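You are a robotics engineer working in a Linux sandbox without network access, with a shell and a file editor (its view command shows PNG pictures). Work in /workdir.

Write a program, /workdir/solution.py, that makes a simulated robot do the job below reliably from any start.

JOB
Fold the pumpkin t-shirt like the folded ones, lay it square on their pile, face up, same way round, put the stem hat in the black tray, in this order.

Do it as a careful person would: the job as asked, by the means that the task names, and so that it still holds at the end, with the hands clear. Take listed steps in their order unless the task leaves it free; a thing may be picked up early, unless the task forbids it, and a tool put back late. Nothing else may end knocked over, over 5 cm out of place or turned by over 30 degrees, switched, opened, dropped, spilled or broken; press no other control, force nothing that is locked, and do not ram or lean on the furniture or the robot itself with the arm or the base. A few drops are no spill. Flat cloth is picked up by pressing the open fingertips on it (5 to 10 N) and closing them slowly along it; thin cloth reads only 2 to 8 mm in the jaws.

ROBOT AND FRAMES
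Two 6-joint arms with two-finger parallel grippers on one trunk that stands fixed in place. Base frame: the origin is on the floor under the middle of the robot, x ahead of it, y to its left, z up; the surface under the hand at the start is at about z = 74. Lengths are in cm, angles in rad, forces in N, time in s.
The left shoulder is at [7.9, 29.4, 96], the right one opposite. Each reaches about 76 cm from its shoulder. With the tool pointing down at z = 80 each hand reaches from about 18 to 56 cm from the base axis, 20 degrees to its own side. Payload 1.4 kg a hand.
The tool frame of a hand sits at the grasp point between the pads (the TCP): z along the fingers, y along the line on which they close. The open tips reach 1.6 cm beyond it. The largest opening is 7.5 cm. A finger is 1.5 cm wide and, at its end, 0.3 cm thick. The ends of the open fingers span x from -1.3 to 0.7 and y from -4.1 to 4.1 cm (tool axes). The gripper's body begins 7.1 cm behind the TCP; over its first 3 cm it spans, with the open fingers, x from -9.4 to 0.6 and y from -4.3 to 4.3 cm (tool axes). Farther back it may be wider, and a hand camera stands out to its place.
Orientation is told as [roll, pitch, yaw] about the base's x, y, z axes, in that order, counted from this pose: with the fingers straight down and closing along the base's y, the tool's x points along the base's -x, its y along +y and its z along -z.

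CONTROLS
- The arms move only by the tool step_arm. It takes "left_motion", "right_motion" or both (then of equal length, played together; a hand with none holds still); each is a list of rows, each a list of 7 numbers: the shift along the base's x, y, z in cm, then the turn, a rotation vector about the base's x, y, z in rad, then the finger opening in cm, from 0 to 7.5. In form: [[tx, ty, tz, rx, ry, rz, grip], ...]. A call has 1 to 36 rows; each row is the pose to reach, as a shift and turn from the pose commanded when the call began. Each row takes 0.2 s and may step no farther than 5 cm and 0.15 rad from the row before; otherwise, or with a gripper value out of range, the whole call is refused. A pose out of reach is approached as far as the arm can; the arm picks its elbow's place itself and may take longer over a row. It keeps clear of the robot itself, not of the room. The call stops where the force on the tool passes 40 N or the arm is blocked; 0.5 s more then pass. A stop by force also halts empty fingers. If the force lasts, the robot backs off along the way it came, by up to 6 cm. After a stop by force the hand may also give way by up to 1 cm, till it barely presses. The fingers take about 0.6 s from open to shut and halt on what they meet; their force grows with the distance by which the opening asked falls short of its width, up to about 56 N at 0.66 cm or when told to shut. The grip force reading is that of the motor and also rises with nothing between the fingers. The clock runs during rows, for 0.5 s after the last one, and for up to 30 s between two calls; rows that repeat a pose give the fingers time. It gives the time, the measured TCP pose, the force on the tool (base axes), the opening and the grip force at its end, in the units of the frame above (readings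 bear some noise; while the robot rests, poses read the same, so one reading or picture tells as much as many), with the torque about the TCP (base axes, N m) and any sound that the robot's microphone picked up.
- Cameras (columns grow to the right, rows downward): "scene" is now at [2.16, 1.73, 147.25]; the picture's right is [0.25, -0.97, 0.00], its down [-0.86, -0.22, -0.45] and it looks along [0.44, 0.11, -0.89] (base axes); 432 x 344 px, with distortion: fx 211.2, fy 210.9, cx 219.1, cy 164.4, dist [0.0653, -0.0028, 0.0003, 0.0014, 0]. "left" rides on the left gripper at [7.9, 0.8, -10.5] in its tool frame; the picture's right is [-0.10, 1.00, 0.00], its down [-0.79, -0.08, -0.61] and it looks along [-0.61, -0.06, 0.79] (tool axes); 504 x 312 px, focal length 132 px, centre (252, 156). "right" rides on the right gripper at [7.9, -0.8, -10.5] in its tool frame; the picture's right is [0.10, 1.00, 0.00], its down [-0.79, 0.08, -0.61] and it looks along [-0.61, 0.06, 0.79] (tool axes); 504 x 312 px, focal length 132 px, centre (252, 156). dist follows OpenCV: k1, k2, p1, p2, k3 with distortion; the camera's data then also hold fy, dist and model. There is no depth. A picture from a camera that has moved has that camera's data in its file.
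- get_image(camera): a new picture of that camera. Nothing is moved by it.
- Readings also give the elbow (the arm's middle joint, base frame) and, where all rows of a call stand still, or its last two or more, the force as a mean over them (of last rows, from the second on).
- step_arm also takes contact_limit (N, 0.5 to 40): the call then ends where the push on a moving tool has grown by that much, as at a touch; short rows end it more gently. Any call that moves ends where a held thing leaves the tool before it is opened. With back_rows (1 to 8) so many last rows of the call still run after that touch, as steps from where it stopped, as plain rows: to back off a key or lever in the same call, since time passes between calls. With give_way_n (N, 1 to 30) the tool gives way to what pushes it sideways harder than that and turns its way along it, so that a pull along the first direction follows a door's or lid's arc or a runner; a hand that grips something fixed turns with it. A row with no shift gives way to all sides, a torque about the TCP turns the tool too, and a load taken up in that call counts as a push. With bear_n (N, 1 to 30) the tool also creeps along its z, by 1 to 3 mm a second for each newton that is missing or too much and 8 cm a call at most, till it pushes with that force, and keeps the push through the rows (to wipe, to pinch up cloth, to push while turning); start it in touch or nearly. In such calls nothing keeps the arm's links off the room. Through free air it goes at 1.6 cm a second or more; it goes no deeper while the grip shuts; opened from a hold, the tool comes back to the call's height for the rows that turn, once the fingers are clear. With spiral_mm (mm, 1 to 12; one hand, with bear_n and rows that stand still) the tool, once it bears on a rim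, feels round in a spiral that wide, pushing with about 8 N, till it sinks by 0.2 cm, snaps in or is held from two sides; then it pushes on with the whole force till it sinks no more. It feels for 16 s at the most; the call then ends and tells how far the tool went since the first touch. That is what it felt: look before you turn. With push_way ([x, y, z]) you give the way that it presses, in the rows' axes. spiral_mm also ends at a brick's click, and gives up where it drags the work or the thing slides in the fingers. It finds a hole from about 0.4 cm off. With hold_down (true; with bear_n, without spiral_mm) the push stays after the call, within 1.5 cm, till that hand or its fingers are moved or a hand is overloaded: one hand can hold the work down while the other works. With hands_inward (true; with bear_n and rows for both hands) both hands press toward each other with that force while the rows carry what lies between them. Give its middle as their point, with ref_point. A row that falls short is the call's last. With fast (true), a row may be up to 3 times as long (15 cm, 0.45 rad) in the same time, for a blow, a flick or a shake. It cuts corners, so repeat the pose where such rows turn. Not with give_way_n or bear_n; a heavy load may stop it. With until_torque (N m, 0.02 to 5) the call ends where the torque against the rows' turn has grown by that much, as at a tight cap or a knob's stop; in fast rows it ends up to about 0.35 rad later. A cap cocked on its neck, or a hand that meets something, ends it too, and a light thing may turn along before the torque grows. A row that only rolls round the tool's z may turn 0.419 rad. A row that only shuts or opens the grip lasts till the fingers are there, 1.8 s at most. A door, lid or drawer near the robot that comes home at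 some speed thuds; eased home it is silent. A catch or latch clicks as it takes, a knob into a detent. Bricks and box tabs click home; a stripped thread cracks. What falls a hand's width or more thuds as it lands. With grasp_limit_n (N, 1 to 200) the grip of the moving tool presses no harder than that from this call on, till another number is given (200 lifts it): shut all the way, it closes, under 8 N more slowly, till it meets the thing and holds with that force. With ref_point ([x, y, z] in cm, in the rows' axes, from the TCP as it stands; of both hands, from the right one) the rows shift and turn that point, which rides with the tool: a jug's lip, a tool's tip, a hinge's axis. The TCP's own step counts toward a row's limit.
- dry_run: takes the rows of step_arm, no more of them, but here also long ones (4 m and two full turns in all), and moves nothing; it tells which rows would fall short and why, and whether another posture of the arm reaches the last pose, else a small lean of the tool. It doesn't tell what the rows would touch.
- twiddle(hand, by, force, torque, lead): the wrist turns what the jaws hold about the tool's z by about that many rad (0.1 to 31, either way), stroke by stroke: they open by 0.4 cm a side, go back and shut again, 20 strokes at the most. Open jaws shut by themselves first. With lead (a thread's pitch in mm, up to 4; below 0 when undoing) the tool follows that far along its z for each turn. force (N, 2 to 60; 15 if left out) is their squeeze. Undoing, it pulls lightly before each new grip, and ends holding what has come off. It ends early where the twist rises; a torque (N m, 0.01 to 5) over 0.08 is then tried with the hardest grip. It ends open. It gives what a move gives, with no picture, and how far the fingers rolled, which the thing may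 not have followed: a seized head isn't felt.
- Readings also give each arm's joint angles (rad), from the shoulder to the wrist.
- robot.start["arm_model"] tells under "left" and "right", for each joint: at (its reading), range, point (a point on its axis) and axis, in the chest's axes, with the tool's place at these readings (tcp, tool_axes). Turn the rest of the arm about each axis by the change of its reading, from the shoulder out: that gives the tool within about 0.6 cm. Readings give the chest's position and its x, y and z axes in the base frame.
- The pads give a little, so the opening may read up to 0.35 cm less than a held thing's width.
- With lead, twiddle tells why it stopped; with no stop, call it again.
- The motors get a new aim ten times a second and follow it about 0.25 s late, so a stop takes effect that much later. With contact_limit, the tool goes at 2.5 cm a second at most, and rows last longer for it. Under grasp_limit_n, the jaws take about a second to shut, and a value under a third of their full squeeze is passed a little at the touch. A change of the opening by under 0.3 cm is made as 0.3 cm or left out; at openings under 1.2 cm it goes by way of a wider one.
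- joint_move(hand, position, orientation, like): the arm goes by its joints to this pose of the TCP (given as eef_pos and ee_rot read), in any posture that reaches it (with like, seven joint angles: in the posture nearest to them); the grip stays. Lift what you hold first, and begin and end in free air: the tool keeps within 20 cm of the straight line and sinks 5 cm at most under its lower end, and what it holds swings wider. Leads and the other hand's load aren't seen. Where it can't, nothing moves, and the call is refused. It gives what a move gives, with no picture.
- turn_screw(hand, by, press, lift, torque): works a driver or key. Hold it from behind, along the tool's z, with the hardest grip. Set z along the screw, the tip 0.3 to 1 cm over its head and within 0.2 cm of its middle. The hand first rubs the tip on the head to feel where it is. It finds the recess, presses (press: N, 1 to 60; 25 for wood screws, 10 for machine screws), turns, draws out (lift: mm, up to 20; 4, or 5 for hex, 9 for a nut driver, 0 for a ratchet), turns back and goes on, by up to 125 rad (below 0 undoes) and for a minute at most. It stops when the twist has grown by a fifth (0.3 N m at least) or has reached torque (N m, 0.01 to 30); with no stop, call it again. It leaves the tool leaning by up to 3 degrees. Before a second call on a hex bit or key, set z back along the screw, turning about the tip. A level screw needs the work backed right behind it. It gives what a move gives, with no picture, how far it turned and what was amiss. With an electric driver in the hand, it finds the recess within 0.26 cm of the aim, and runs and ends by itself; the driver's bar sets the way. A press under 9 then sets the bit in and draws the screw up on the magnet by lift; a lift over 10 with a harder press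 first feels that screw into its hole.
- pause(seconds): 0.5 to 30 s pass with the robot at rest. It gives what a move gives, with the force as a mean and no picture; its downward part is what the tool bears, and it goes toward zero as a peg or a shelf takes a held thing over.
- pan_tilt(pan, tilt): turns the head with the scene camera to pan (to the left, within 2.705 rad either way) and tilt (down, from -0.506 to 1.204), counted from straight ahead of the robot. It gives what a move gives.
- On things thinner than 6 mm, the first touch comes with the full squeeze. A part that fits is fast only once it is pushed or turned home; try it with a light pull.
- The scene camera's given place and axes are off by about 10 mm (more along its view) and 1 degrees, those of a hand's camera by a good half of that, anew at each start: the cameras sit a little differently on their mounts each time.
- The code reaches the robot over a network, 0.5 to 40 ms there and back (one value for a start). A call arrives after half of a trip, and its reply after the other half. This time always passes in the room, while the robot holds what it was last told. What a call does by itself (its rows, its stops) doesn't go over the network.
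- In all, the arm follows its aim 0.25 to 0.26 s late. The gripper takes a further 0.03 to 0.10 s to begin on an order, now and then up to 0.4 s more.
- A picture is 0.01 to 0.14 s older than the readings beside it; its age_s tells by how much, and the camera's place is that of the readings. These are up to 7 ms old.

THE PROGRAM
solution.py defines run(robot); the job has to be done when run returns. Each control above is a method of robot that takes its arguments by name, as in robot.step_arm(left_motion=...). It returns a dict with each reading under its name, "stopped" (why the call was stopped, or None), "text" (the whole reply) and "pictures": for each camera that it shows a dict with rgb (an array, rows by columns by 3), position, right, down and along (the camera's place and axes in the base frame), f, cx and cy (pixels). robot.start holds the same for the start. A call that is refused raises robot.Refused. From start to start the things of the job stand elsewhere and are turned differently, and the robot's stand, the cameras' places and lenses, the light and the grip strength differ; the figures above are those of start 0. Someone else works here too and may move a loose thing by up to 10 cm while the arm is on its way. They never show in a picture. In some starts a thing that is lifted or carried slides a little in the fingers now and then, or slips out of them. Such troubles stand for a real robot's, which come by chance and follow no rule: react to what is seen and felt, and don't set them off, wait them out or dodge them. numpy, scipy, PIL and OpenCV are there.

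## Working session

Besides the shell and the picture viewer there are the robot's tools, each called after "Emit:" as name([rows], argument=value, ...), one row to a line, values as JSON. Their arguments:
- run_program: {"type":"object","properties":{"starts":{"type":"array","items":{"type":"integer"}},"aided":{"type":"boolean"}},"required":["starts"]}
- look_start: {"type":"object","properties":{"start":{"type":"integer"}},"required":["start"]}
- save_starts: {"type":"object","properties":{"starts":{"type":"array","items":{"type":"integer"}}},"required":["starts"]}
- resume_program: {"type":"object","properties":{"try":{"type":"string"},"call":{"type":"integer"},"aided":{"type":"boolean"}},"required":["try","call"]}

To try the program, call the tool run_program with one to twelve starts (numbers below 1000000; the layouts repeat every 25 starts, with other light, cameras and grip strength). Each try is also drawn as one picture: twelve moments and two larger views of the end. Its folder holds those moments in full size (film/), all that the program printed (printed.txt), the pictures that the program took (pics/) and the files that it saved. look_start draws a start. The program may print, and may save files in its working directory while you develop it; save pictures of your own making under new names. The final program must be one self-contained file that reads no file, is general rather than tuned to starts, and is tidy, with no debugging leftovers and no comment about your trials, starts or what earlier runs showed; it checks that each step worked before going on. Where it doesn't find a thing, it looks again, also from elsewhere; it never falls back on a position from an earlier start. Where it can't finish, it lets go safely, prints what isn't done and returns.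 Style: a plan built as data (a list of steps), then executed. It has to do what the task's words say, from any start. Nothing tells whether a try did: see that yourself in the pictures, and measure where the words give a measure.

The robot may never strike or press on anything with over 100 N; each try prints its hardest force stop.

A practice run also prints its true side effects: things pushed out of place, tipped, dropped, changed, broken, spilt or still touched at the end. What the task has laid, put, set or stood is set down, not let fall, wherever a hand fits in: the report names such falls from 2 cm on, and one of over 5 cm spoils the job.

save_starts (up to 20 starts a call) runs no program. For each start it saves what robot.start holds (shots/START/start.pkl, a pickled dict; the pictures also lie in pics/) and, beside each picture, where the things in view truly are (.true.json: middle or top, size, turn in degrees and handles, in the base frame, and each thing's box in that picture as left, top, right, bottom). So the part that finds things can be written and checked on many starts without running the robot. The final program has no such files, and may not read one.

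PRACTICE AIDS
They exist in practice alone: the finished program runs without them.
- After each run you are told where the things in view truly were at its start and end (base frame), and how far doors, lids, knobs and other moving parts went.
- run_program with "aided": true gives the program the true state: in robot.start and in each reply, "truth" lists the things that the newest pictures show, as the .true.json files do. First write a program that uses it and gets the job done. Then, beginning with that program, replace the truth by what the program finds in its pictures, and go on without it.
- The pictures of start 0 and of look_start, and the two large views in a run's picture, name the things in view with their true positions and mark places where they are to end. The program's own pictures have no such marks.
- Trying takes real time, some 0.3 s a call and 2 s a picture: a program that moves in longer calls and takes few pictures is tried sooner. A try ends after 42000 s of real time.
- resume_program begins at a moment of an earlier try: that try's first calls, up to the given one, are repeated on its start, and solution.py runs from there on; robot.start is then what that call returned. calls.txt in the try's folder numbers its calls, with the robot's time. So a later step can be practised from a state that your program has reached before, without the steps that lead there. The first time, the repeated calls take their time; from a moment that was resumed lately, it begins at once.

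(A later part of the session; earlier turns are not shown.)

```bash
cd /workdir/dev; sed -n 1,330p p1.py
```

```text
"""Fold the pumpkin t-shirt, lay it on the pile of folded ones, put the stem hat in the tray.

The shirt lies face down with its hem toward the robot. Its sides are folded in by the sleeve tips
and its hem is folded up to the collar. The packet is turned round on the table, taken by its open
end and laid over onto the pile, where it comes to lie face up with the collar away from the robot.

The scene camera tells where things are; the hand cameras guide the last centimetres.
Lengths are in cm and headings in degrees, in the base frame. A hand's pose is that of its tips.
"""
from collections import namedtuple
from contextlib import suppress
from dataclasses import dataclass, field
from functools import partial

import cv2
import numpy as np
from scipy.optimize import least_squares
from scipy.spatial.transform import Rotation

UP = np.array([0, 0, 1.0])
LEVEL = np.array([1, 1, 0.0])
SIDES = {"left": 1, "right": -1}

# The robot.
SHOULDER = {"left": np.array([6, 30, 96.0]), "right": np.array([6, -30, 96.0])}
UPPER_ARM, FOREARM, WRIST_LINK = 26.4, 25.2, 7.35
POINTING_DOWN = np.diag([-1, 1, -1.0])
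TIP = np.array([0, 0, 1.6])                 # from the TCP, in tool axes
WRIST = np.array([-4.24, 0, -18.35])        # from the tips, in tool axes
CAMERA_CORNER = np.array([9.6, 0, -10.8])   # from the tips, in tool axes
SAG = 0.7                                   # how far under its aim a hand comes to rest
PLATE_EDGE, PLATE_TOP = 16.0, 85.5          # the plate on which the arms stand
PAIR_LEAN, PAIR_GAP = 33, 10.6              # what hands side by side need to clear each other
HEAD_VIEWS = [(0.15, 1.05), (0.15, 0.9), (0.45, 1.1), (-0.2, 1.05)]

# The things. The shirt's outline is given as (u from the hem, v from the middle).
TABLE = 74.0
HEM_CORNER, SLEEVE_TIP, NECK_POINT, NAPE = (0, 15.05), (30.6, 23), (39.7, 5.1), (38.5, 0)
OPEN_SIDE = [HEM_CORNER, (22.7, 15), (22.3, 18.8), SLEEVE_TIP, (35, 16), NECK_POINT]
PILE_OUTLINE = [(-9.9, 8.7), (8.1, 8.7), (9.9, 5.1), (8.7, 0), (9.9, -5.1), (8.1, -8.7), (-9.9, -8.7)]
PILE_HEIGHT, LAID_HEIGHT = 4.1, 7.7
TRAY_SIZE, TRAY_HEIGHT, TRAY_FLOOR = 10.0, 1.8, 0.4
HAT_WIDTH, HAT_BRIM = 4.45, 1.2             # how wide its leaves are, and how high they stand
STEM_GRIP = (0.4, 3.0)                      # how far beyond its axis and how high the tips take the stem
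HAT_CARRY = 3.8                             # just enough to clear the tray's rim
HANDOVER = np.array([50, 2, TABLE])         # a free spot that both hands reach


class Trouble(Exception):
    """A step did not go as planned."""


# ---------------------------------------------------------------- geometry

def vec(*values):
    return np.array(values, float)


def unit(v):
    return v / np.linalg.norm(v)


def wrap(deg):
    return (deg + 180) % 360 - 180


def direction(deg):
    return vec(np.cos(np.radians(deg)), np.sin(np.radians(deg)), 0)


def heading(v):
    return np.degrees(np.arctan2(v[1], v[0]))


def at_height(point, z):
    return vec(point[0], point[1], z)


def distance(a, b):
    """Distance along the table."""
    return np.hypot(a[0] - b[0], a[1] - b[1])


def rotation(rotvec):
    return Rotation.from_rotvec(rotvec).as_matrix()


def blend(first, last, share):
    """The orientation that lies the given share of the way between two others."""
    return rotation(Rotation.from_matrix(last @ first.T).as_rotvec() * share) @ first


def leaned(axes, toward, deg):
    """The tool's axes after its body has leaned over toward a level direction."""
    return rotation(np.cross(UP, toward) * np.radians(deg)) @ axes


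def upright(yaw):
    return rotation(UP * np.radians(yaw)) @ POINTING_DOWN


class Frame:
    """A place and heading on the table: u runs along the heading, v to its left."""

    def __init__(self, origin, deg):
        self.origin, self.deg = at_height(origin, TABLE), wrap(deg)
        self.u, self.v = direction(deg), direction(deg + 90)

    def at(self, u, v, z=0.0):
        return self.origin + u * self.u + v * self.v + z * UP

    def local(self, points):
        offset = np.asarray(points)[..., :2] - self.origin[:2]
        return offset @ self.u[:2], offset @ self.v[:2]

    def polygon(self, corners):
        return np.array([self.at(u, v) for u, v in corners])

    def shifted(self, by):
        return Frame(self.origin + by, self.deg)


# ---------------------------------------------------------------- the arms

def reach(hand, place):
    return distance(place, SHOULDER[hand])


def nearer_hand(place):
    return min(SIDES, key=lambda hand: reach(hand, place))


def table_reading(hand, place):
    """The height at which a hand reads the table: the farther out, the more the arm sags."""
    return TABLE + 0.2 + 0.6 * min(reach(hand, place) / 50, 1.1) ** 4


def posture(hand, tip, axes):
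    """Reach to spare (cm), wrist pitch and wrist roll (rad) of an arm with its tool so placed."""
    wrist = tip + axes @ WRIST - SHOULDER[hand]
    out = unit(wrist * LEVEL)
    across = np.cross(UP, out)
    along = axes[:, 2]
    link = unit(along - (along @ across) * across)
    span = vec(wrist @ out - 2, wrist[2]) - WRIST_LINK * vec(link @ out, link[2])
    length = np.linalg.norm(span)
    bend = np.arccos(np.clip((length**2 + FOREARM**2 - UPPER_ARM**2) / (2 * length * FOREARM), -1, 1))
    pitch = np.arctan2(span[1], span[0]) - bend - np.arctan2(link[2], link @ out) - 0.25
    normal = np.cross(across, link)
    roll = np.arctan2(axes[:, 0] @ np.cross(normal, along), axes[:, 0] @ normal)
    return UPPER_ARM + FOREARM - length, pitch, roll


def reaches(hand, tip, axes, spare=2.5):
    slack, pitch, roll = posture(hand, tip, axes)
    return slack > spare and pitch < 1.3 and abs(roll) < 1.9


def least_lean(hand, tip, yaw, toward=None, spare=3.0):
    """The most upright tool axes that reach a place, leaning toward the shoulder or as told."""
    if toward is None:
        toward = unit((SHOULDER[hand] - tip) * LEVEL)
    for deg in range(60):
        axes = leaned(upright(yaw), toward, deg)
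        if reaches(hand, tip, axes, spare):
            return axes
    raise Trouble(f"the {hand} hand does not reach {np.round(tip)}")


def within_joints(hand, tip, axes):
    """The given axes, turned no more than the joints' ranges make necessary."""
    def misses(turn):
        slack, pitch, roll = posture(hand, tip, rotation(turn) @ axes)
        return [*turn, *(30 * np.maximum([(1.8 - slack) / 10, pitch - 1.5, abs(roll) - 1.98], 0))]

    return rotation(least_squares(misses, np.zeros(3)).x) @ axes


def paired(hand, tip, deg, pitch=0.0):
    """Tool axes for work side by side: closing along a heading, leaning apart, pitched forward."""
    side = SIDES[hand]
    for lean in range(PAIR_LEAN, 41):
        axes = leaned(upright(deg - 90 * side), direction(deg + 90 * side), lean)
        axes = leaned(axes, direction(deg), pitch)
        if posture(hand, tip, axes)[0] > 2.5:
            break
    return axes


class Pose(namedtuple("Pose", "tip axes grip", defaults=(None, None, None))):
    def raised(self, by):
        return self._replace(tip=self.tip + by * UP)

    def finger_tips(self):
        return np.array([self.tip + self.axes @ vec(0.45, side * (self.grip / 2 + 0.15), 0)
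                         for side in (-1, 1)])


ASIDE = {"left": Pose(vec(36, 42, 88), leaned(upright(20), direction(153), 11), 3),
         "right": Pose(vec(32, -24, 90), leaned(upright(45), direction(-90), 20), 3)}
PARKED = {"left": Pose(vec(24, 50, 98), leaned(upright(45), direction(-135), 17), 4),
          "right": Pose(vec(24, -45, 98), leaned(upright(-30), direction(140), 16), 4)}


class Arms:
    """Moves the hands along ways of poses. What a pose leaves open stays as it is."""

    def __init__(self, robot):
        self.robot, self.reply = robot, robot.start
        self.aim = {hand: self.pose(hand) for hand in SIDES}

    def pose(self, hand):
        axes = Rotation.from_euler("xyz", self.reply[hand + "_ee_rot"]).as_matrix() @ POINTING_DOWN
        tip = np.array(self.reply[hand + "_eef_pos"]) + axes @ TIP
        return Pose(tip, axes, float(np.clip(self.reply[hand + "_opening"], 0, 7.5)))

    def lag(self, hand):
        """How far the aim lies beyond the place that the soft arm has got to."""
        return self.aim[hand].tip - self.pose(hand).tip

    def holds(self, hand, least=0.09):
        return self.aim[hand].grip == 0 and self.pose(hand).grip > least

    def move(self, ways, step=4.8, turn=0.145, **options):
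        rows = [{hand: self.aim[hand] for hand in ways}]
        for poses in zip(*ways.values()):
            goal = {hand: Pose(*(old if new is None else new for new, old in zip(pose, rows[-1][hand])))
                    for hand, pose in zip(ways, poses)}
            for row in self._divide(rows[-1], self._reachable(goal), step, turn):
                rows += self._divide(rows[-1], self._reachable(row), 4.9, 0.148)
        self.play({hand: [row[hand] for row in rows[1:]] for hand in ways}, **options)

    def play(self, paths, **options):
        """Send rows as they are, in as many calls as it takes."""
        for first in range(0, len(next(iter(paths.values()))), 36):
            part = {hand: path[first:first + 36] for hand, path in paths.items()}
            motions = {hand + "_motion": [self._row(hand, pose) for pose in path]
                       for hand, path in part.items()}
            self.reply = self.robot.step_arm(**motions, **options)
            stopped = self.reply["stopped"]
            for hand, path in part.items():
                self._note_aim(hand, path[-1], "bear_n" in options)
            if stopped and ("contact_limit" in options or "bear_n" in options):
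                return
            if stopped:
                raise Trouble(stopped)
            if "out of reach" in self.reply["text"]:
                return

    def bear(self, paths, force):
        self.play(paths, bear_n=force, push_way=[0, 0, -1])

    def press(self, hands, force):
        """Lower hands till they bear on what is under them."""
        for _ in range(3):
            self.bear({hand: [self.aim[hand]] * 8 for hand in hands}, force)
            hands = [hand for hand in hands if self.reply[hand + "_force"][2] < 2.5]
            if self.reply["stopped"] or not hands:
                return

    def lift(self, shifts):
        """Come off the table from where the hands are; pressing has bent the arms out of their aim."""
        with suppress(Trouble):
            self.move({hand: [Pose(self.pose(hand).tip + shift + SAG * UP)] * 2
                       for hand, shift in shifts.items()})

    def _note_aim(self, hand, goal, bearing):
        reached = self.pose(hand)
        if self.reply["stopped"] or "out of reach" in self.reply["text"]:
            goal = reached._replace(grip=goal.grip)
        elif bearing:
            give = 0.2 + (reach(hand, goal.tip) / 35) ** 2
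            goal = goal._replace(tip=at_height(goal.tip, reached.tip[2] - give))
        self.aim[hand] = goal

    def _row(self, hand, pose):
        start = self.aim[hand]
        shift = (pose.tip - pose.axes @ TIP) - (start.tip - start.axes @ TIP)
        turn = Rotation.from_matrix(pose.axes @ start.axes.T).as_rotvec()
        return [float(x) for x in (*shift, *turn, pose.grip)]

    def apart(self, tips):
        """Aims for one hand or both, moved so far that the hands clear each other."""
        left, right = (tips.get(hand, self.aim[hand].tip) for hand in SIDES)
        lack = max(0, PAIR_GAP - distance(left, right)) * unit((left - right) * LEVEL) / len(tips)
        return {hand: tip + SIDES[hand] * lack for hand, tip in tips.items()}

    def _reachable(self, row):
        """The row with the hands far enough apart and leaning as their joints need."""
        tips = self.apart({hand: pose.tip for hand, pose in row.items()})
        return {hand: Pose(tips[hand], within_joints(hand, tips[hand], pose.axes), pose.grip)
                for hand, pose in row.items()}

    @staticmethod
    def _divide(first, last, step, turn):
        count = 1
        for hand, a in first.items():
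            b = last[hand]
            count = max(count, np.linalg.norm(b.tip - a.tip) / step,
                        np.linalg.norm(b.tip - a.tip - (b.axes - a.axes) @ TIP) / 4.9,
                        Rotation.from_matrix(b.axes @ a.axes.T).magnitude() / turn)
        return [{hand: Pose(a.tip + (last[hand].tip - a.tip) * share,
                            blend(a.axes, last[hand].axes, share),
                            a.grip + (last[hand].grip - a.grip) * share) for hand, a in first.items()}
                for share in np.linspace(0, 1, int(np.ceil(count)) + 1)[1:]]

    def rise(self, hands, z=86.0):
        low = [hand for hand in hands if self.aim[hand].tip[2] < z - 0.5]
        if low:
            self.move({hand: [Pose(at_height(self.aim[hand].tip, z))] for hand in low})

    def park(self, hands=tuple(SIDES)):
        """Take the hands out of the scene camera's view."""
        away = [hand for hand in hands if not self.parked(hand)]
        if away:
            self.rise(away)
            self.move({hand: [ASIDE[hand], PARKED[hand]] for hand in away})
        for hand in away:
            aim = self.aim[hand]
            self.aim[hand] = aim._replace(tip=at_height(aim.tip, self.pose(hand).tip[2] + SAG))

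    def parked(self, hand):
        return distance(self.aim[hand].tip, PARKED[hand].tip) < 3

    def come(self, goals):
        """Bring hands from wherever they are to poses in free air over the table."""
        self.rise(goals, 82.0)
        self.move({hand: [ASIDE[hand] if self.parked(hand) else Pose(), goal]
                   for hand, goal in goals.items()})
```

```bash
cd /workdir/dev; sed -n 330,641p p1.py; cat a26.py; cat debug.py
```

```text
    def settle(self, ways, **options):
        """Move so that the hands themselves, not just their aims, get to the poses."""
        self.move({hand: [pose._replace(tip=pose.tip + self.lag(hand)) for pose in way]
                   for hand, way in ways.items()}, **options)

    def arrive(self, hand, pose):
        """Work a hand closely up to a pose against the friction of its joints."""
        for _ in range(5):
            self.settle({hand: [pose] * 3})
            tip = self.pose(hand).tip
            if distance(tip, pose.tip) < 0.25 and abs(tip[2] - pose.tip[2]) < 0.5:
                return

    def nudge(self, shifts, **options):
        """Move along ways that are given as shifts from where the hands are."""
        self.move({hand: [Pose(self.aim[hand].tip + shift) for shift in way]
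                   for hand, way in shifts.items()}, **options)


# ---------------------------------------------------------------- pictures

GRID = 0.25
MAT = np.array([120, 150, 120.0])   # the colour that the mat has once a picture is white-balanced
ORANGE = 0.065                      # the redness halfway between the mat's and the cloth's


def project(picture, points):
    """Columns and rows at which points show."""
    offset = np.asarray(points, float) - picture["position"]
    depth = offset @ picture["along"]
    x, y = (offset @ picture[axis] / np.maximum(depth, 1e-3) for axis in ("right", "down"))
    if "dist" in picture:
        k1, k2, p1, p2, k3 = picture["dist"]
        r = np.minimum(x * x + y * y, 4)
        scale = 1 + k1 * r + k2 * r**2 + k3 * r**3
        x, y = (x * scale + 2 * p1 * x * y + p2 * (r + 2 * x * x),
                y * scale + p1 * (r + 2 * y * y) + 2 * p2 * x * y)
    return (np.where(depth > 0, picture["cx"] + picture["f"] * x, -9),
            np.where(depth > 0, picture["cy"] + picture.get("fy", picture["f"]) * y, -9))


class TopView:
    """A picture redrawn as a map of the level plane at height z. What it doesn't show is black."""

    def __init__(self, picture, z, centre=(44, 4), half=(32, 52), grid=GRID):
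        self.z, self.grid, self.corner = z, grid, vec(*centre[:2]) - half
        counts = np.round(2 * np.ones(2) * half / grid).astype(int) + 1
        x, y = np.meshgrid(*(low + np.arange(n) * grid for low, n in zip(self.corner, counts)))
        self.points = np.stack([x, y, np.full_like(x, z)], -1)
        columns, rows = (np.clip(a, -9, 9999).astype("f4") for a in project(picture, self.points))
        self.rgb = cv2.remap(picture["rgb"].astype("f4"), columns, rows, cv2.INTER_LINEAR)
        self.shown = self.rgb.max(-1) > 3

    def redness(self):
        return (self.rgb[..., 0] - self.rgb[..., 1]) / (self.rgb.sum(-1) + 12)

    def orange(self):
        return self.redness() > ORANGE

    def mat_green(self):
        return self.redness() < -0.05

    def leaf_green(self):
        red, green, blue = np.moveaxis(self.rgb / MAT, -1, 0)
        return (green > 1.35 * blue + 0.05) & (green > 1.1 * red)

    def darkness(self):
        return np.clip(1 - self.rgb.max(-1) / MAT.max(), 0, 1) * self.shown

    def patches(self, mask, least_area, trim=3):
        """The connected parts of a mask, with their holes filled and thin lines left out."""
        filled = np.zeros(mask.shape, "u1")
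        cv2.drawContours(filled, self._contours(mask.astype("u1")), -1, 1, cv2.FILLED)
        filled = cv2.morphologyEx(filled, cv2.MORPH_OPEN, np.ones((trim, trim)))
        found = []
        for contour in self._contours(filled):
            if cv2.contourArea(contour) * self.grid**2 > least_area:
                inside = cv2.drawContours(np.zeros_like(filled), [contour], -1, 1, cv2.FILLED) > 0
                outline = self.points[contour[:, 0, 1], contour[:, 0, 0]]
                core = cv2.erode(inside.astype("u1"), np.ones((9, 9))) > 0
                vivid = self.rgb[..., 0] - self.rgb[..., 1]
                printed = core & (vivid < 0.6 * np.median(vivid[inside]))
                found.append(Patch(self.points[inside], outline, self.points[printed], self.grid))
        return found

    @staticmethod
    def _contours(mask):
        return cv2.findContours(mask, cv2.RETR_EXTERNAL, cv2.CHAIN_APPROX_NONE)[0]


class Patch:
    """A region of a top view: its points, its outline and the points of the dark print on it."""

    def __init__(self, points, outline, printed, grid):
        self.points, self.outline, self.printed = points, outline, printed
        self.area, self.centre = len(points) * grid**2, points.mean(0)
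        self.shows_face = len(printed) * grid**2 > 10
        self.frame = self.length = self.width = self.fill = None

    def boxed(self, deg):
        """Fit the smallest rectangle whose length runs within 40 degrees of a heading."""
        boxes = []
        for angle in deg + np.arange(-40, 40.5, 1.0):
            low, high = np.percentile(Frame(self.centre, angle).local(self.points[::3]), [2, 98], axis=1)
            boxes.append((np.prod(high - low), angle, (low + high) / 2, (high - low) / 0.96))
        _, angle, middle, (self.length, self.width) = min(boxes, key=lambda box: box[0])
        self.frame = Frame(Frame(self.centre, angle).at(*middle), angle)
        self.fill = self.area / (self.length * self.width)
        return self


def white_balance(picture):
    """The gains that give the mat its usual colour. The mat is the least red part of the table."""
    view = TopView(picture, TABLE, (46, 10), (24, 32), 1.0)
    colours, redness = view.rgb[view.shown], view.redness()[view.shown]
    return MAT / np.median(colours[redness <= np.percentile(redness, 40)], axis=0)


def nearest(patches, point):
    return min(patches, key=lambda patch: distance(patch.centre, point), default=None)


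def shirt_outline(folded=(), half_width=9.0):
    """The shirt's outline with the given sides (+1 left, -1 right) folded in."""
    folded_side = [(0, half_width), (37.9, half_width), NECK_POINT]
    left, right = ([(u, side * v) for u, v in (folded_side if side in folded else OPEN_SIDE)]
                   for side in (1, -1))
    return np.array(left + [NAPE] + right[::-1])


def fit_outline(picture, patch, corners, guess):
    """The frame in which an outline fits a patch best, and the share of the patch's edge it meets."""
    eye = picture["position"]
    hidden = eye[0] + (PLATE_EDGE - eye[0]) * (eye[2] - TABLE) / (eye[2] - PLATE_TOP)
    points = patch.outline[patch.outline[:, 0] > hidden + 2.5][::2]
    edges = np.roll(corners, -1, 0) - corners

    def gaps(x):
        offset = np.stack(Frame(x[:2], x[2]).local(points), 1)[:, None] - corners
        share = np.clip((offset * edges).sum(-1) / (edges**2).sum(-1), 0, 1)
        return np.linalg.norm(offset - share[..., None] * edges, axis=-1).min(1)

    x = vec(*guess.origin[:2], guess.deg)
    for scale in (3.0, 1.3):
        x = least_squares(gaps, x, loss="cauchy", f_scale=scale).x
    return Frame(x[:2], x[2]), np.mean(gaps(x) < 1.5)


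def cloth_patches(picture, z):
    view = TopView(picture, TABLE + z)
    return view.patches(view.orange(), 150)


def find_spread_shirt(picture):
    for patch in cloth_patches(picture, 0.3):
        if patch.area > 900:
            guesses = (Frame(patch.centre - 20.5 * direction(deg), deg) for deg in (0, -20, 20))
            frame, share = max((fit_outline(picture, patch, shirt_outline(), guess) for guess in guesses),
                               key=lambda fit: fit[1])
            if share > 0.75:
                return frame, patch
    return None


def width_near_hem(shirt, patch):
    u, _ = shirt.local(patch.points)
    return np.sum((3 < u) & (u < 10)) * GRID**2 / 7


def room_before_hem(picture, shirt):
    """How much bare mat shows between the hem and the table's edge."""
    view = TopView(picture, TABLE, shirt.origin, 14)
    u, v = shirt.local(view.points)
    return np.sum(view.mat_green() & (-10 < u) & (u < 0) & (abs(v) < 8)) * GRID**2 / 16


def find_pile(picture, near):
    """The folded shirts: a filled rectangle of cloth with the dark face printed on it."""
    boxes = [patch.boxed(0) for patch in cloth_patches(picture, PILE_HEIGHT) if patch.area < 500]
    return nearest([box for box in boxes if 15 < box.width < 23 and 15 < box.length < 25
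                    and box.fill > 0.88 and box.shows_face], near)


def match_face(face, seen):
    """The frame of a seen print, given that of the same print elsewhere, and how alike they are."""
    def drawn(points, frame, margin):
        bins = [np.arange(min(along) - margin, max(along) + margin, GRID)
                for along in face.frame.local(face.printed)]
        return cv2.GaussianBlur(np.histogram2d(*frame.local(points), bins)[0].astype("f4"), (0, 0), 2)

    pattern, found = drawn(face.printed, face.frame, 1), []
    for deg in face.frame.deg + np.arange(-40, 41.0):
        frame = Frame(seen.printed.mean(0) + face.frame.origin - face.printed.mean(0), deg)
        score = cv2.matchTemplate(drawn(seen.printed, frame, 7), pattern, cv2.TM_CCORR_NORMED)
        shift = np.array(np.unravel_index(score.argmax(), score.shape)) * GRID - 6
        found.append((Frame(frame.at(*shift), deg), score.max()))
    return max(found, key=lambda candidate: candidate[1])


def find_tray(picture, near=(48, 0, TABLE), within=(20, 44)):
    """The tray shows as a square black rim with brighter ground all round it."""
    reach = TRAY_SIZE / 2 + 2
    view = TopView(picture, near[2] + TRAY_HEIGHT - 0.3, near, np.add(within, reach))
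    darkness, half = view.darkness(), int(reach / GRID)
    inner = np.s_[half:-half, half:-half]
    spots = np.stack(np.meshgrid(*[np.arange(-half - 10, half + 11) * GRID] * 2), -1)
    found = []
    for deg in range(-45, 45, 5):
        out = np.abs(Frame(vec(0, 0), deg).local(spots)).max(0) - TRAY_SIZE / 2
        rim, ground = (-0.9 < out) & (out < 0), (0.8 < out) & (out < 1.8)
        contrast = cv2.filter2D(darkness, -1, rim / rim.sum() - ground / ground.sum())[inner]
        found.append((contrast.max(), Frame(view.points[inner].reshape(-1, 3)[contrast.argmax()], deg)))
    contrast, frame = max(found, key=lambda candidate: candidate[0])
    return frame if contrast > 0.4 else None


def find_hat(picture, near, close=False):
    """The middle of the hat's foot. From close by, the width of its leaves tells how far off it is."""
    area = {"centre": near, "half": 14, "grid": 0.1} if close else {"grid": 0.2}
    view, eye = TopView(picture, near[2] + HAT_BRIM, **area), picture["position"]
    hats = []
    for patch in view.patches(view.leaf_green(), 4):
        middle, radius = cv2.minEnclosingCircle(patch.outline[:, :2].astype("f4"))
        ray = at_height(middle, view.z) - eye
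        width = np.ptp(patch.outline @ unit(np.cross(UP, ray)))
        if 1.5 < radius < 4:
            scale = HAT_WIDTH / width if close and abs(width - HAT_WIDTH) < 0.9 else 1
            hats.append(eye + scale * ray - HAT_BRIM * UP)
    return min(hats, key=lambda hat: distance(hat, near), default=None)


def match(picture, outline, around, levels, size=4.0, search=3.5):
    """The shift that fits a prism of cloth best to a picture, judged near one point, and how well."""
    grid = 0.1
    view = TopView(picture, np.mean(levels), around, size, grid)
    weight = (np.clip((view.redness() - ORANGE) / 0.1, -1, 1) * (view.rgb.max(-1) > 25)).astype("f4")
    margin = int(round(search / grid))
    shape = np.zeros(np.add(weight.shape, 2 * margin), "u1")
    eye = picture["position"]
    for z in np.linspace(*levels, 4):
        seen = eye[:2] + (outline[:, :2] - eye[:2]) * (eye[2] - view.z) / (eye[2] - z)
        cv2.fillPoly(shape, [np.round(((seen - view.corner) / grid + margin) * 16).astype("i4")],
                     255, cv2.LINE_8, 4)
    score = cv2.matchTemplate(shape.astype("f4") / 127.5 - 1, weight, cv2.TM_CCORR)
    score /= np.abs(weight).sum() + 1
    shift_y, shift_x = (margin - np.indices(score.shape)) * grid
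    best = np.argmax(score - 0.025 * (shift_x**2 + shift_y**2) / search**2)
    return vec(shift_x.flat[best], shift_y.flat[best], 0), score.flat[best]


def mount_error(picture, pose):
    """How far a hand camera sits from its given place (tool axes), judged by its own finger tips."""
    tips = pose.finger_tips()
    seen = []
    for column, row in np.stack(project(picture, tips), 1).astype(int):
        window = picture["rgb"][row - 18:row + 20, column - 17:column + 18].max(2).astype("f4")
        window = cv2.resize(window, None, fx=4, fy=4, interpolation=cv2.INTER_CUBIC)
        dark, bright = np.percentile(window[-16:], 8), np.percentile(window[:24], 20)
        labels = cv2.connectedComponents((window < (dark + bright) / 2).astype("u1"))[1]
        if bright < 1.7 * dark or not labels[-1].any():
            return None
        rows, columns = np.nonzero(labels == np.bincount(labels[-1][labels[-1] > 0]).argmax())
        if rows.min() < 8:
            return None
        seen.append([column - 17.5 + (columns[rows < rows.min() + 6].mean() + 0.5) / 4,
                     row - 18.5 + (rows.min() + 2.5) / 4])

    def misses(error):
        moved = {**picture, "position": picture["position"] + pose.axes @ error}
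        return (np.stack(project(moved, tips), 1) - seen).ravel()

    fit = least_squares(misses, np.zeros(3))
    return fit.x if np.abs(fit.fun).max() < 4 else None


class Eyes:
    def __init__(self, robot, arms):
        self.robot, self.arms = robot, arms
        self.head = None
        self.mount = {hand: np.zeros(3) for hand in SIDES}
        self.gains = {}

    def picture(self, camera):
        picture = self.robot.get_image(camera=camera)["pictures"][camera]
        if camera not in self.gains:
            self.gains[camera] = white_balance(picture)
        return {**picture, "rgb": (picture["rgb"] * self.gains[camera]).astype("f4")}

    def find(self, name, finder):
        """Look for a thing with the hands out of the way, from other head poses too if need be."""
        self.arms.park()
        for view in HEAD_VIEWS:
            if view != self.head:
                self.robot.pan_tilt(pan=view[0], tilt=view[1])
                self.head = view
            found = finder(self.picture("scene"))
            if found is not None:
                return found
        raise Trouble(f"the {name} is not to be seen")

    def from_hand(self, hand):
        """A hand camera's picture, with its mount corrected and the fingers blacked out."""
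        picture, pose = self.picture(hand), self.arms.pose(hand)
        picture["position"] = picture["position"] + pose.axes @ self.mount[hand]
        finger = np.array([(x, y, 0.15) for x in (-1.4, 0.8) for y in (-0.25, 0.6)]
                          + [(x, y, -7) for x in (-2.5, 2.5) for y in (-0.3, 4.5)])
        for side in (-1, 1):
            corners = pose.tip + ((finger + vec(0, pose.grip / 2, 0)) * vec(1, side, 1)) @ pose.axes.T
            hull = cv2.convexHull(np.stack(project(picture, corners), 1).astype("i4"))
            cv2.fillConvexPoly(picture["rgb"], hull, (0, 0, 0))
        return picture
# a26.py RUN..: square-up slides: where the hands pressed, how low they sank, what moved
from view import *
import re
num=lambda t:np.array(re.findall(r'-?[\d.]+',t),float)
for run in sys.argv[1:]:
  st=13 if int(run)>30 else 12
  for d in sorted(glob.glob(f'/workdir/runs/{int(run):03d}_start*')):
    s=d.split('start')[-1]; txt=open(d+'/log.txt').read()
    if f'== {st} ' not in txt: continue
    sec=txt.split(f'== {st} ')[1].split('\n== ')[0]; parts=re.split(r'\d+ pic (\w+) ',sec)[1:]
    for i in range(0,len(parts)-2,2):
        a,body,b=parts[i:i+3]
        if 'press' not in body: continue
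        pos={}
        for line in body.split('\n'):
            if ' press ' in line:
                for h,p in re.findall(r' ([lr])\[(.*?)\]',line): pos[h]=num(p)
        end=[l for l in body.split('\n') if ' drag ' in l][-2]; e={h:num(p) for h,p in re.findall(r' ([lr])\[(.*?)\]',end)}
        g=lambda n,k:max([t for t in load(f'{run}_{s}',n)[1]['truth'] if t['name'].startswith(k)],key=lambda t:t['centre'][2])['centre']
        try: P0,P1=np.array(g(a,'folded')),np.array(g(b,'folded'))
        except ValueError: continue
        T0,T1=np.array(g(a,'pumpkin')),np.array(g(b,'pumpkin')); m=re.search(r'shift \[(.*?)\] turn ([-\d.]+)',body)
        print(run,s,f"pile {P0[0]:.0f},{P0[1]:.0f} est {num(m[1]).round(1)} {m[2]:>5} true dy {T0[1]-P0[1]:4.1f} | read y-pile L {pos['l'][1]-P0[1]:4.1f} R {pos['r'][1]-P0[1]:5.1f} z L {pos['l'][2]} R {pos['r'][2]} end z {e['l'][2]} {e['r'][2]} | shirt moved {(T1-T0)[:2].round(1)} pile {(P1-P0)[:2].round(1)}")


# ================= development only =================
import os, re, pickle, glob
_m = re.search(r'(\d+)_start(\d+)', os.getcwd())
RUN, START = (int(_m[1]), int(_m[2])) if _m else (0, int(os.environ.get('START', 0)))
_LOG = open('log.txt', 'w')
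np.set_printoptions(precision=2, suppress=True, linewidth=200)
def log(*a): print(*a, file=_LOG, flush=True)
class D: step = 0; calls = 0; count = {}; resume = None; stop = 99; tag = ''; truth = []
def _caller():
    import sys
    f = sys._getframe(2); names = []
    while f:
        if f.f_code.co_name not in ('move', 'play', 'bear', 'call', 'settle', 'nudge', '<dictcomp>', '<listcomp>', '<genexpr>', 'picture', 'from_hand'): names.append(f.f_code.co_name)
        f = f.f_back
    return names[0]
class Proxy:
    def __init__(s, robot): s._r = robot; s.start = robot.start; s.Refused = robot.Refused; s.last = robot.start
    def __getattr__(s, name):
        def call(**kw):
            D.calls += 1
            r = getattr(s._r, name)(**kw)
            if name == 'step_arm':
                s.last = r; out = f"{D.calls} [{r['time_s']:.0f}] {_caller()}"
                for h in SIDES:
                    if h + '_motion' in kw:
                        R = Rotation.from_euler('xyz', r[h + '_ee_rot']).as_matrix() @ POINTING_DOWN
                        out += f" {h[0]}{np.round(r[h + '_eef_pos'] + R @ TIP, 1)}{np.degrees(r[h + '_ee_rot']).round().astype(int)} F{np.round(r[h + '_force']).astype(int)} o{r[h + '_opening']}/{r[h + '_finger_force']:.0f}"
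                log(re.sub(r'\[ +', '[', re.sub(' +', ' ', out)), ('STOP ' + str(r['stopped'])[:100]) if r['stopped'] else '')
                for line in r['text'].split('\n'):
                    if not re.match(r'(time_s|left_|right_|chest|head|stopped|stops so|(left|right) joints allow)', line): log('  !!', line[:160])
            if name == 'get_image':
                cam = kw['camera']; key = f"{D.step}{cam[0]}"; D.count[key] = D.count.get(key, -1) + 1
                data = (r['pictures'][cam], {k: v for k, v in r.items() if k != 'pictures'}, {k: v for k, v in s.last.items() if k != 'pictures'})
                for n in [f"{key}{D.count[key]}"] + [f"S{D.step}"] * (cam == 'scene'): pickle.dump(data, open(f'p_{n}.pkl', 'wb'))
                D.truth = r.get('truth') or []
                T = [t for t in D.truth if t['name'] == ('stem hat' if D.step == len(PLAN) - 1 else 'pumpkin t-shirt')]
                log(f"{D.calls} pic {key}{D.count[key]}", *(([T[0]['own_corners'], T[0]['neck'], T[0]['top_z']] if 'neck' in T[0] else [T[0]['centre'], T[0]['tilt']]) if T else []))
            return r
        return call
def _logged(name, show):
    f = globals()[name]
    def g(*a, **k):
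        r = f(*a, **k); log('  >', name, show(r, a)); return r
    globals()[name] = g
_logged('match', lambda r, a: f"{r[0][:2]} q{r[1]:.2f} at {(a[2] + r[0])[:2]}")
_logged('mount_error', lambda r, a: r); _logged('find_hat', lambda r, a: r); _logged('take_edge', lambda r, a: np.array([r.gap, *r.aside.values()])); _logged('find_tray', lambda r, a: r and r.origin[:2])
def _plain(v):
    if isinstance(v, (Frame, Patch)): return ('@', type(v).__name__, _plain(vars(v)))
    if isinstance(v, Pose): return ('@', 'Pose', v._asdict())
    return {k: _plain(x) for k, x in v.items()} if isinstance(v, dict) else v
def _rich(v):
    if isinstance(v, tuple) and v and isinstance(v[0], str) and v[0] == '@':
        if v[1] == 'Pose': return Pose(**v[2])
        o = object.__new__(globals()[v[1]]); vars(o).update(_rich(v[2])); return o
    return {k: _rich(x) for k, x in v.items()} if isinstance(v, dict) else v
def peek(job, *cams):
    for c in cams: job.eyes.picture(c)
_carry_out = carry_out
def carry_out(job, step):
    D.step = PLAN.index(step)
    if D.step > D.stop: return True
    if D.resume:
        if D.step < D.resume[1]: return True
        st = _rich(pickle.load(open(f'/workdir/runs/{D.resume[0]:03d}_start{START}/state{D.resume[-1]}.pkl', 'rb'))); D.resume = None
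        job.arms.aim = st.pop('aim'); job.eyes.mount = st.pop('mount'); job.eyes.gains = st.pop('gains'); job.eyes.head = st.pop('head'); D.calls = st.pop('calls'); vars(job).update(st)
    st = {k: v for k, v in vars(job).items() if k not in ('arms', 'eyes', 'pair')}
    pickle.dump(_plain(dict(st, aim=job.arms.aim, mount=job.eyes.mount, gains=job.eyes.gains, head=job.eyes.head, calls=D.calls)), open(f'state{D.step}.pkl', 'wb'))
    log(f"== {D.step} {step.name} (call {D.calls}) bias {job.bias[:2]}")
    ok = _carry_out(job, step)
    if D.step == 13: log('  > square:', ok); ok = True
    c = job.cloth
    if c is not None: log('  > after:', ok, 'shirt', job.shirt.origin[:2], round(job.shirt.deg, 1), *(('box', c.frame.origin[:2], c.frame.deg, np.array([c.length, c.width, c.fill])) if c.frame else ('out', np.array(job.outermost(1)), np.array(job.outermost(-1)))))
    return ok
_print = print
def print(*a, **k):
    if 'file' not in k: log('  PRINT', *a)
    _print(*a, **k)
_run = run
def run(robot):
    _run(Proxy(robot))
    if D.stop < 99: robot.pan_tilt(pan=2.6, tilt=-.4)
_release = release
def release(arms, hands, *a):
    for h in list(hands)[:1]: arms.robot.get_image(camera=h)
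    _release(arms, hands, *a)
    for h in list(hands)[:1]: arms.robot.get_image(camera=h)
_check_hold = check_hold
def check_hold(arms, hands):
    for h in hands if len(hands) > 1 else (): arms.robot.get_image(camera=h)
    _check_hold(arms, hands)
_logged('missed_layers', lambda r, a: r)
_logged('match_face', lambda r, a: f"shift {np.array(a[0].frame.local(r[0].origin))} turn {r[0].deg - a[0].frame.deg} q{r[1]:.2f}")
_hem_width = Job.hem_width
def hem_width(self):
    w = _hem_width(self); log(f'  > hem_width {w:.2f}'); return w
Job.hem_width = hem_width
_logged('overreach', lambda r, a: np.array(list(r.values()))); _logged('room_before_hem', lambda r, a: r)
```

```bash
cd /workdir/dev; sed -n 280,299p p2.py; python3 a26.py 29 30 31 32 34 2>&1 | tail -50
```

```text
HALF_WIDTH = 9.0                            # of the folded shirt
SLEEVE_GRIP = (29.6, 22.5)                  # where on its edge a sleeve is pinched
SLEEVE_DEPTH, SLEEVE_TILT = 2.3, 3          # how deep that pinch is, and how far the hand leans outward
SLEEVE_ARC = 6.6                            # how high the sleeve is swung
SLEEVE_BOW = (0, -3, -2, 2, 1.5)            # toward the hem first, so that its corner goes over too
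SLEEVE_DROP = {1: 2.8, -1: 3.8}             # how high it is let go, by side
SLEEVE_TRAVEL = {("left", 1): (-1.0, 19.8),     # along and across the shirt, by hand and side
                 ("left", -1): (-0.4, 20.3),
                 ("right", -1): (-1.5, 19.8)}
EASY_REACH = {"left": 53.5, "right": 62.5}  # to the right sleeve's tip, and to where that tip is to go
HEM_CLEAR = 25.3                            # the least x at which hands side by side can work
HEM_APEX = (20.5, 19.5)                     # x and height to which the hem is lifted
HEM_SHORT, HEM_DROP = 5.7, 2.4              # how far short of the nape and how high it is let go
TURN = 190                                  # of the hand, for a half turn of the packet under it
SHOULDER_GRIP = (0.3, 5.8)                  # where the packet's open end is pinched
GRIP_DEPTHS = (7.2, 8.5, 8.5)               # of that pinch, attempt by attempt
ALL_LAYERS = 0.58                           # the least that shoulders and hem together read in the jaws
LAY_START, LAY_ASIDE = -12.3, -0.9          # where the hanging packet is lowered, from the pile's middle
LAY_DROP = 6.5                              # how high its open end is let go
FACE_PLACE = (-0.5, 0.6)                    # of the print, beyond the pile's, when their edges match best
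Traceback (most recent call last):
  File "/workdir/dev/a26.py", line 23, in <module>
    print(run,s,f"pile {P0[0]:.0f},{P0[1]:.0f} est {num(m[1]).round(1)} {m[2]:>5} true dy {T0[1]-P0[1]:4.1f} | read y-pile L {pos['l'][1]-P0[1]:4.1f} R {pos['r'][1]-P0[1]:5.1f} z L {pos['l'][2]} R {pos['r'][2]} end z {e['l'][2]} {e['r'][2]} | shirt moved {(T1-T0)[:2].round(1)} pile {(P1-P0)[:2].round(1)}")
                                                                                                                              ~~~^^^^^
KeyError: 'l'
run 31 started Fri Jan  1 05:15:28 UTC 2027
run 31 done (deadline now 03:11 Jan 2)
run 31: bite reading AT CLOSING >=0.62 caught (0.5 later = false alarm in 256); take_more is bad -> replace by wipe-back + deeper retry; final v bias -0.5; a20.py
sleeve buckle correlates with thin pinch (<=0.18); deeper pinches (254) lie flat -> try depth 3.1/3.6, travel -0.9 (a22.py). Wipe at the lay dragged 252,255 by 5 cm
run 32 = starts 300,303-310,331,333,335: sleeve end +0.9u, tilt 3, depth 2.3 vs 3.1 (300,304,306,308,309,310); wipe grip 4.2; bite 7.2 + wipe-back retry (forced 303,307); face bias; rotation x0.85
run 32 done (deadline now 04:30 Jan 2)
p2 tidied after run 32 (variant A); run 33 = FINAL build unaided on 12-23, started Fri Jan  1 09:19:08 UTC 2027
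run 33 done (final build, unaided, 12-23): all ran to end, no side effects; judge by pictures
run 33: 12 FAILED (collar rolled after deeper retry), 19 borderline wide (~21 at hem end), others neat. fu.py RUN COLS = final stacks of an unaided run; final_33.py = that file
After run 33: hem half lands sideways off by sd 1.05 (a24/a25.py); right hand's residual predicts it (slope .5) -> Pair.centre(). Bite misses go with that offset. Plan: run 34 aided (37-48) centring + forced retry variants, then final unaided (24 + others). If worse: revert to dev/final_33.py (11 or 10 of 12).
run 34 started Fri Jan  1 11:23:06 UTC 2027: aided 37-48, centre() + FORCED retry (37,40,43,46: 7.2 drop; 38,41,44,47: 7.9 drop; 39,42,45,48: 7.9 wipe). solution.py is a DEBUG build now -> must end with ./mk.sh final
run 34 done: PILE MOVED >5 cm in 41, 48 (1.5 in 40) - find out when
```

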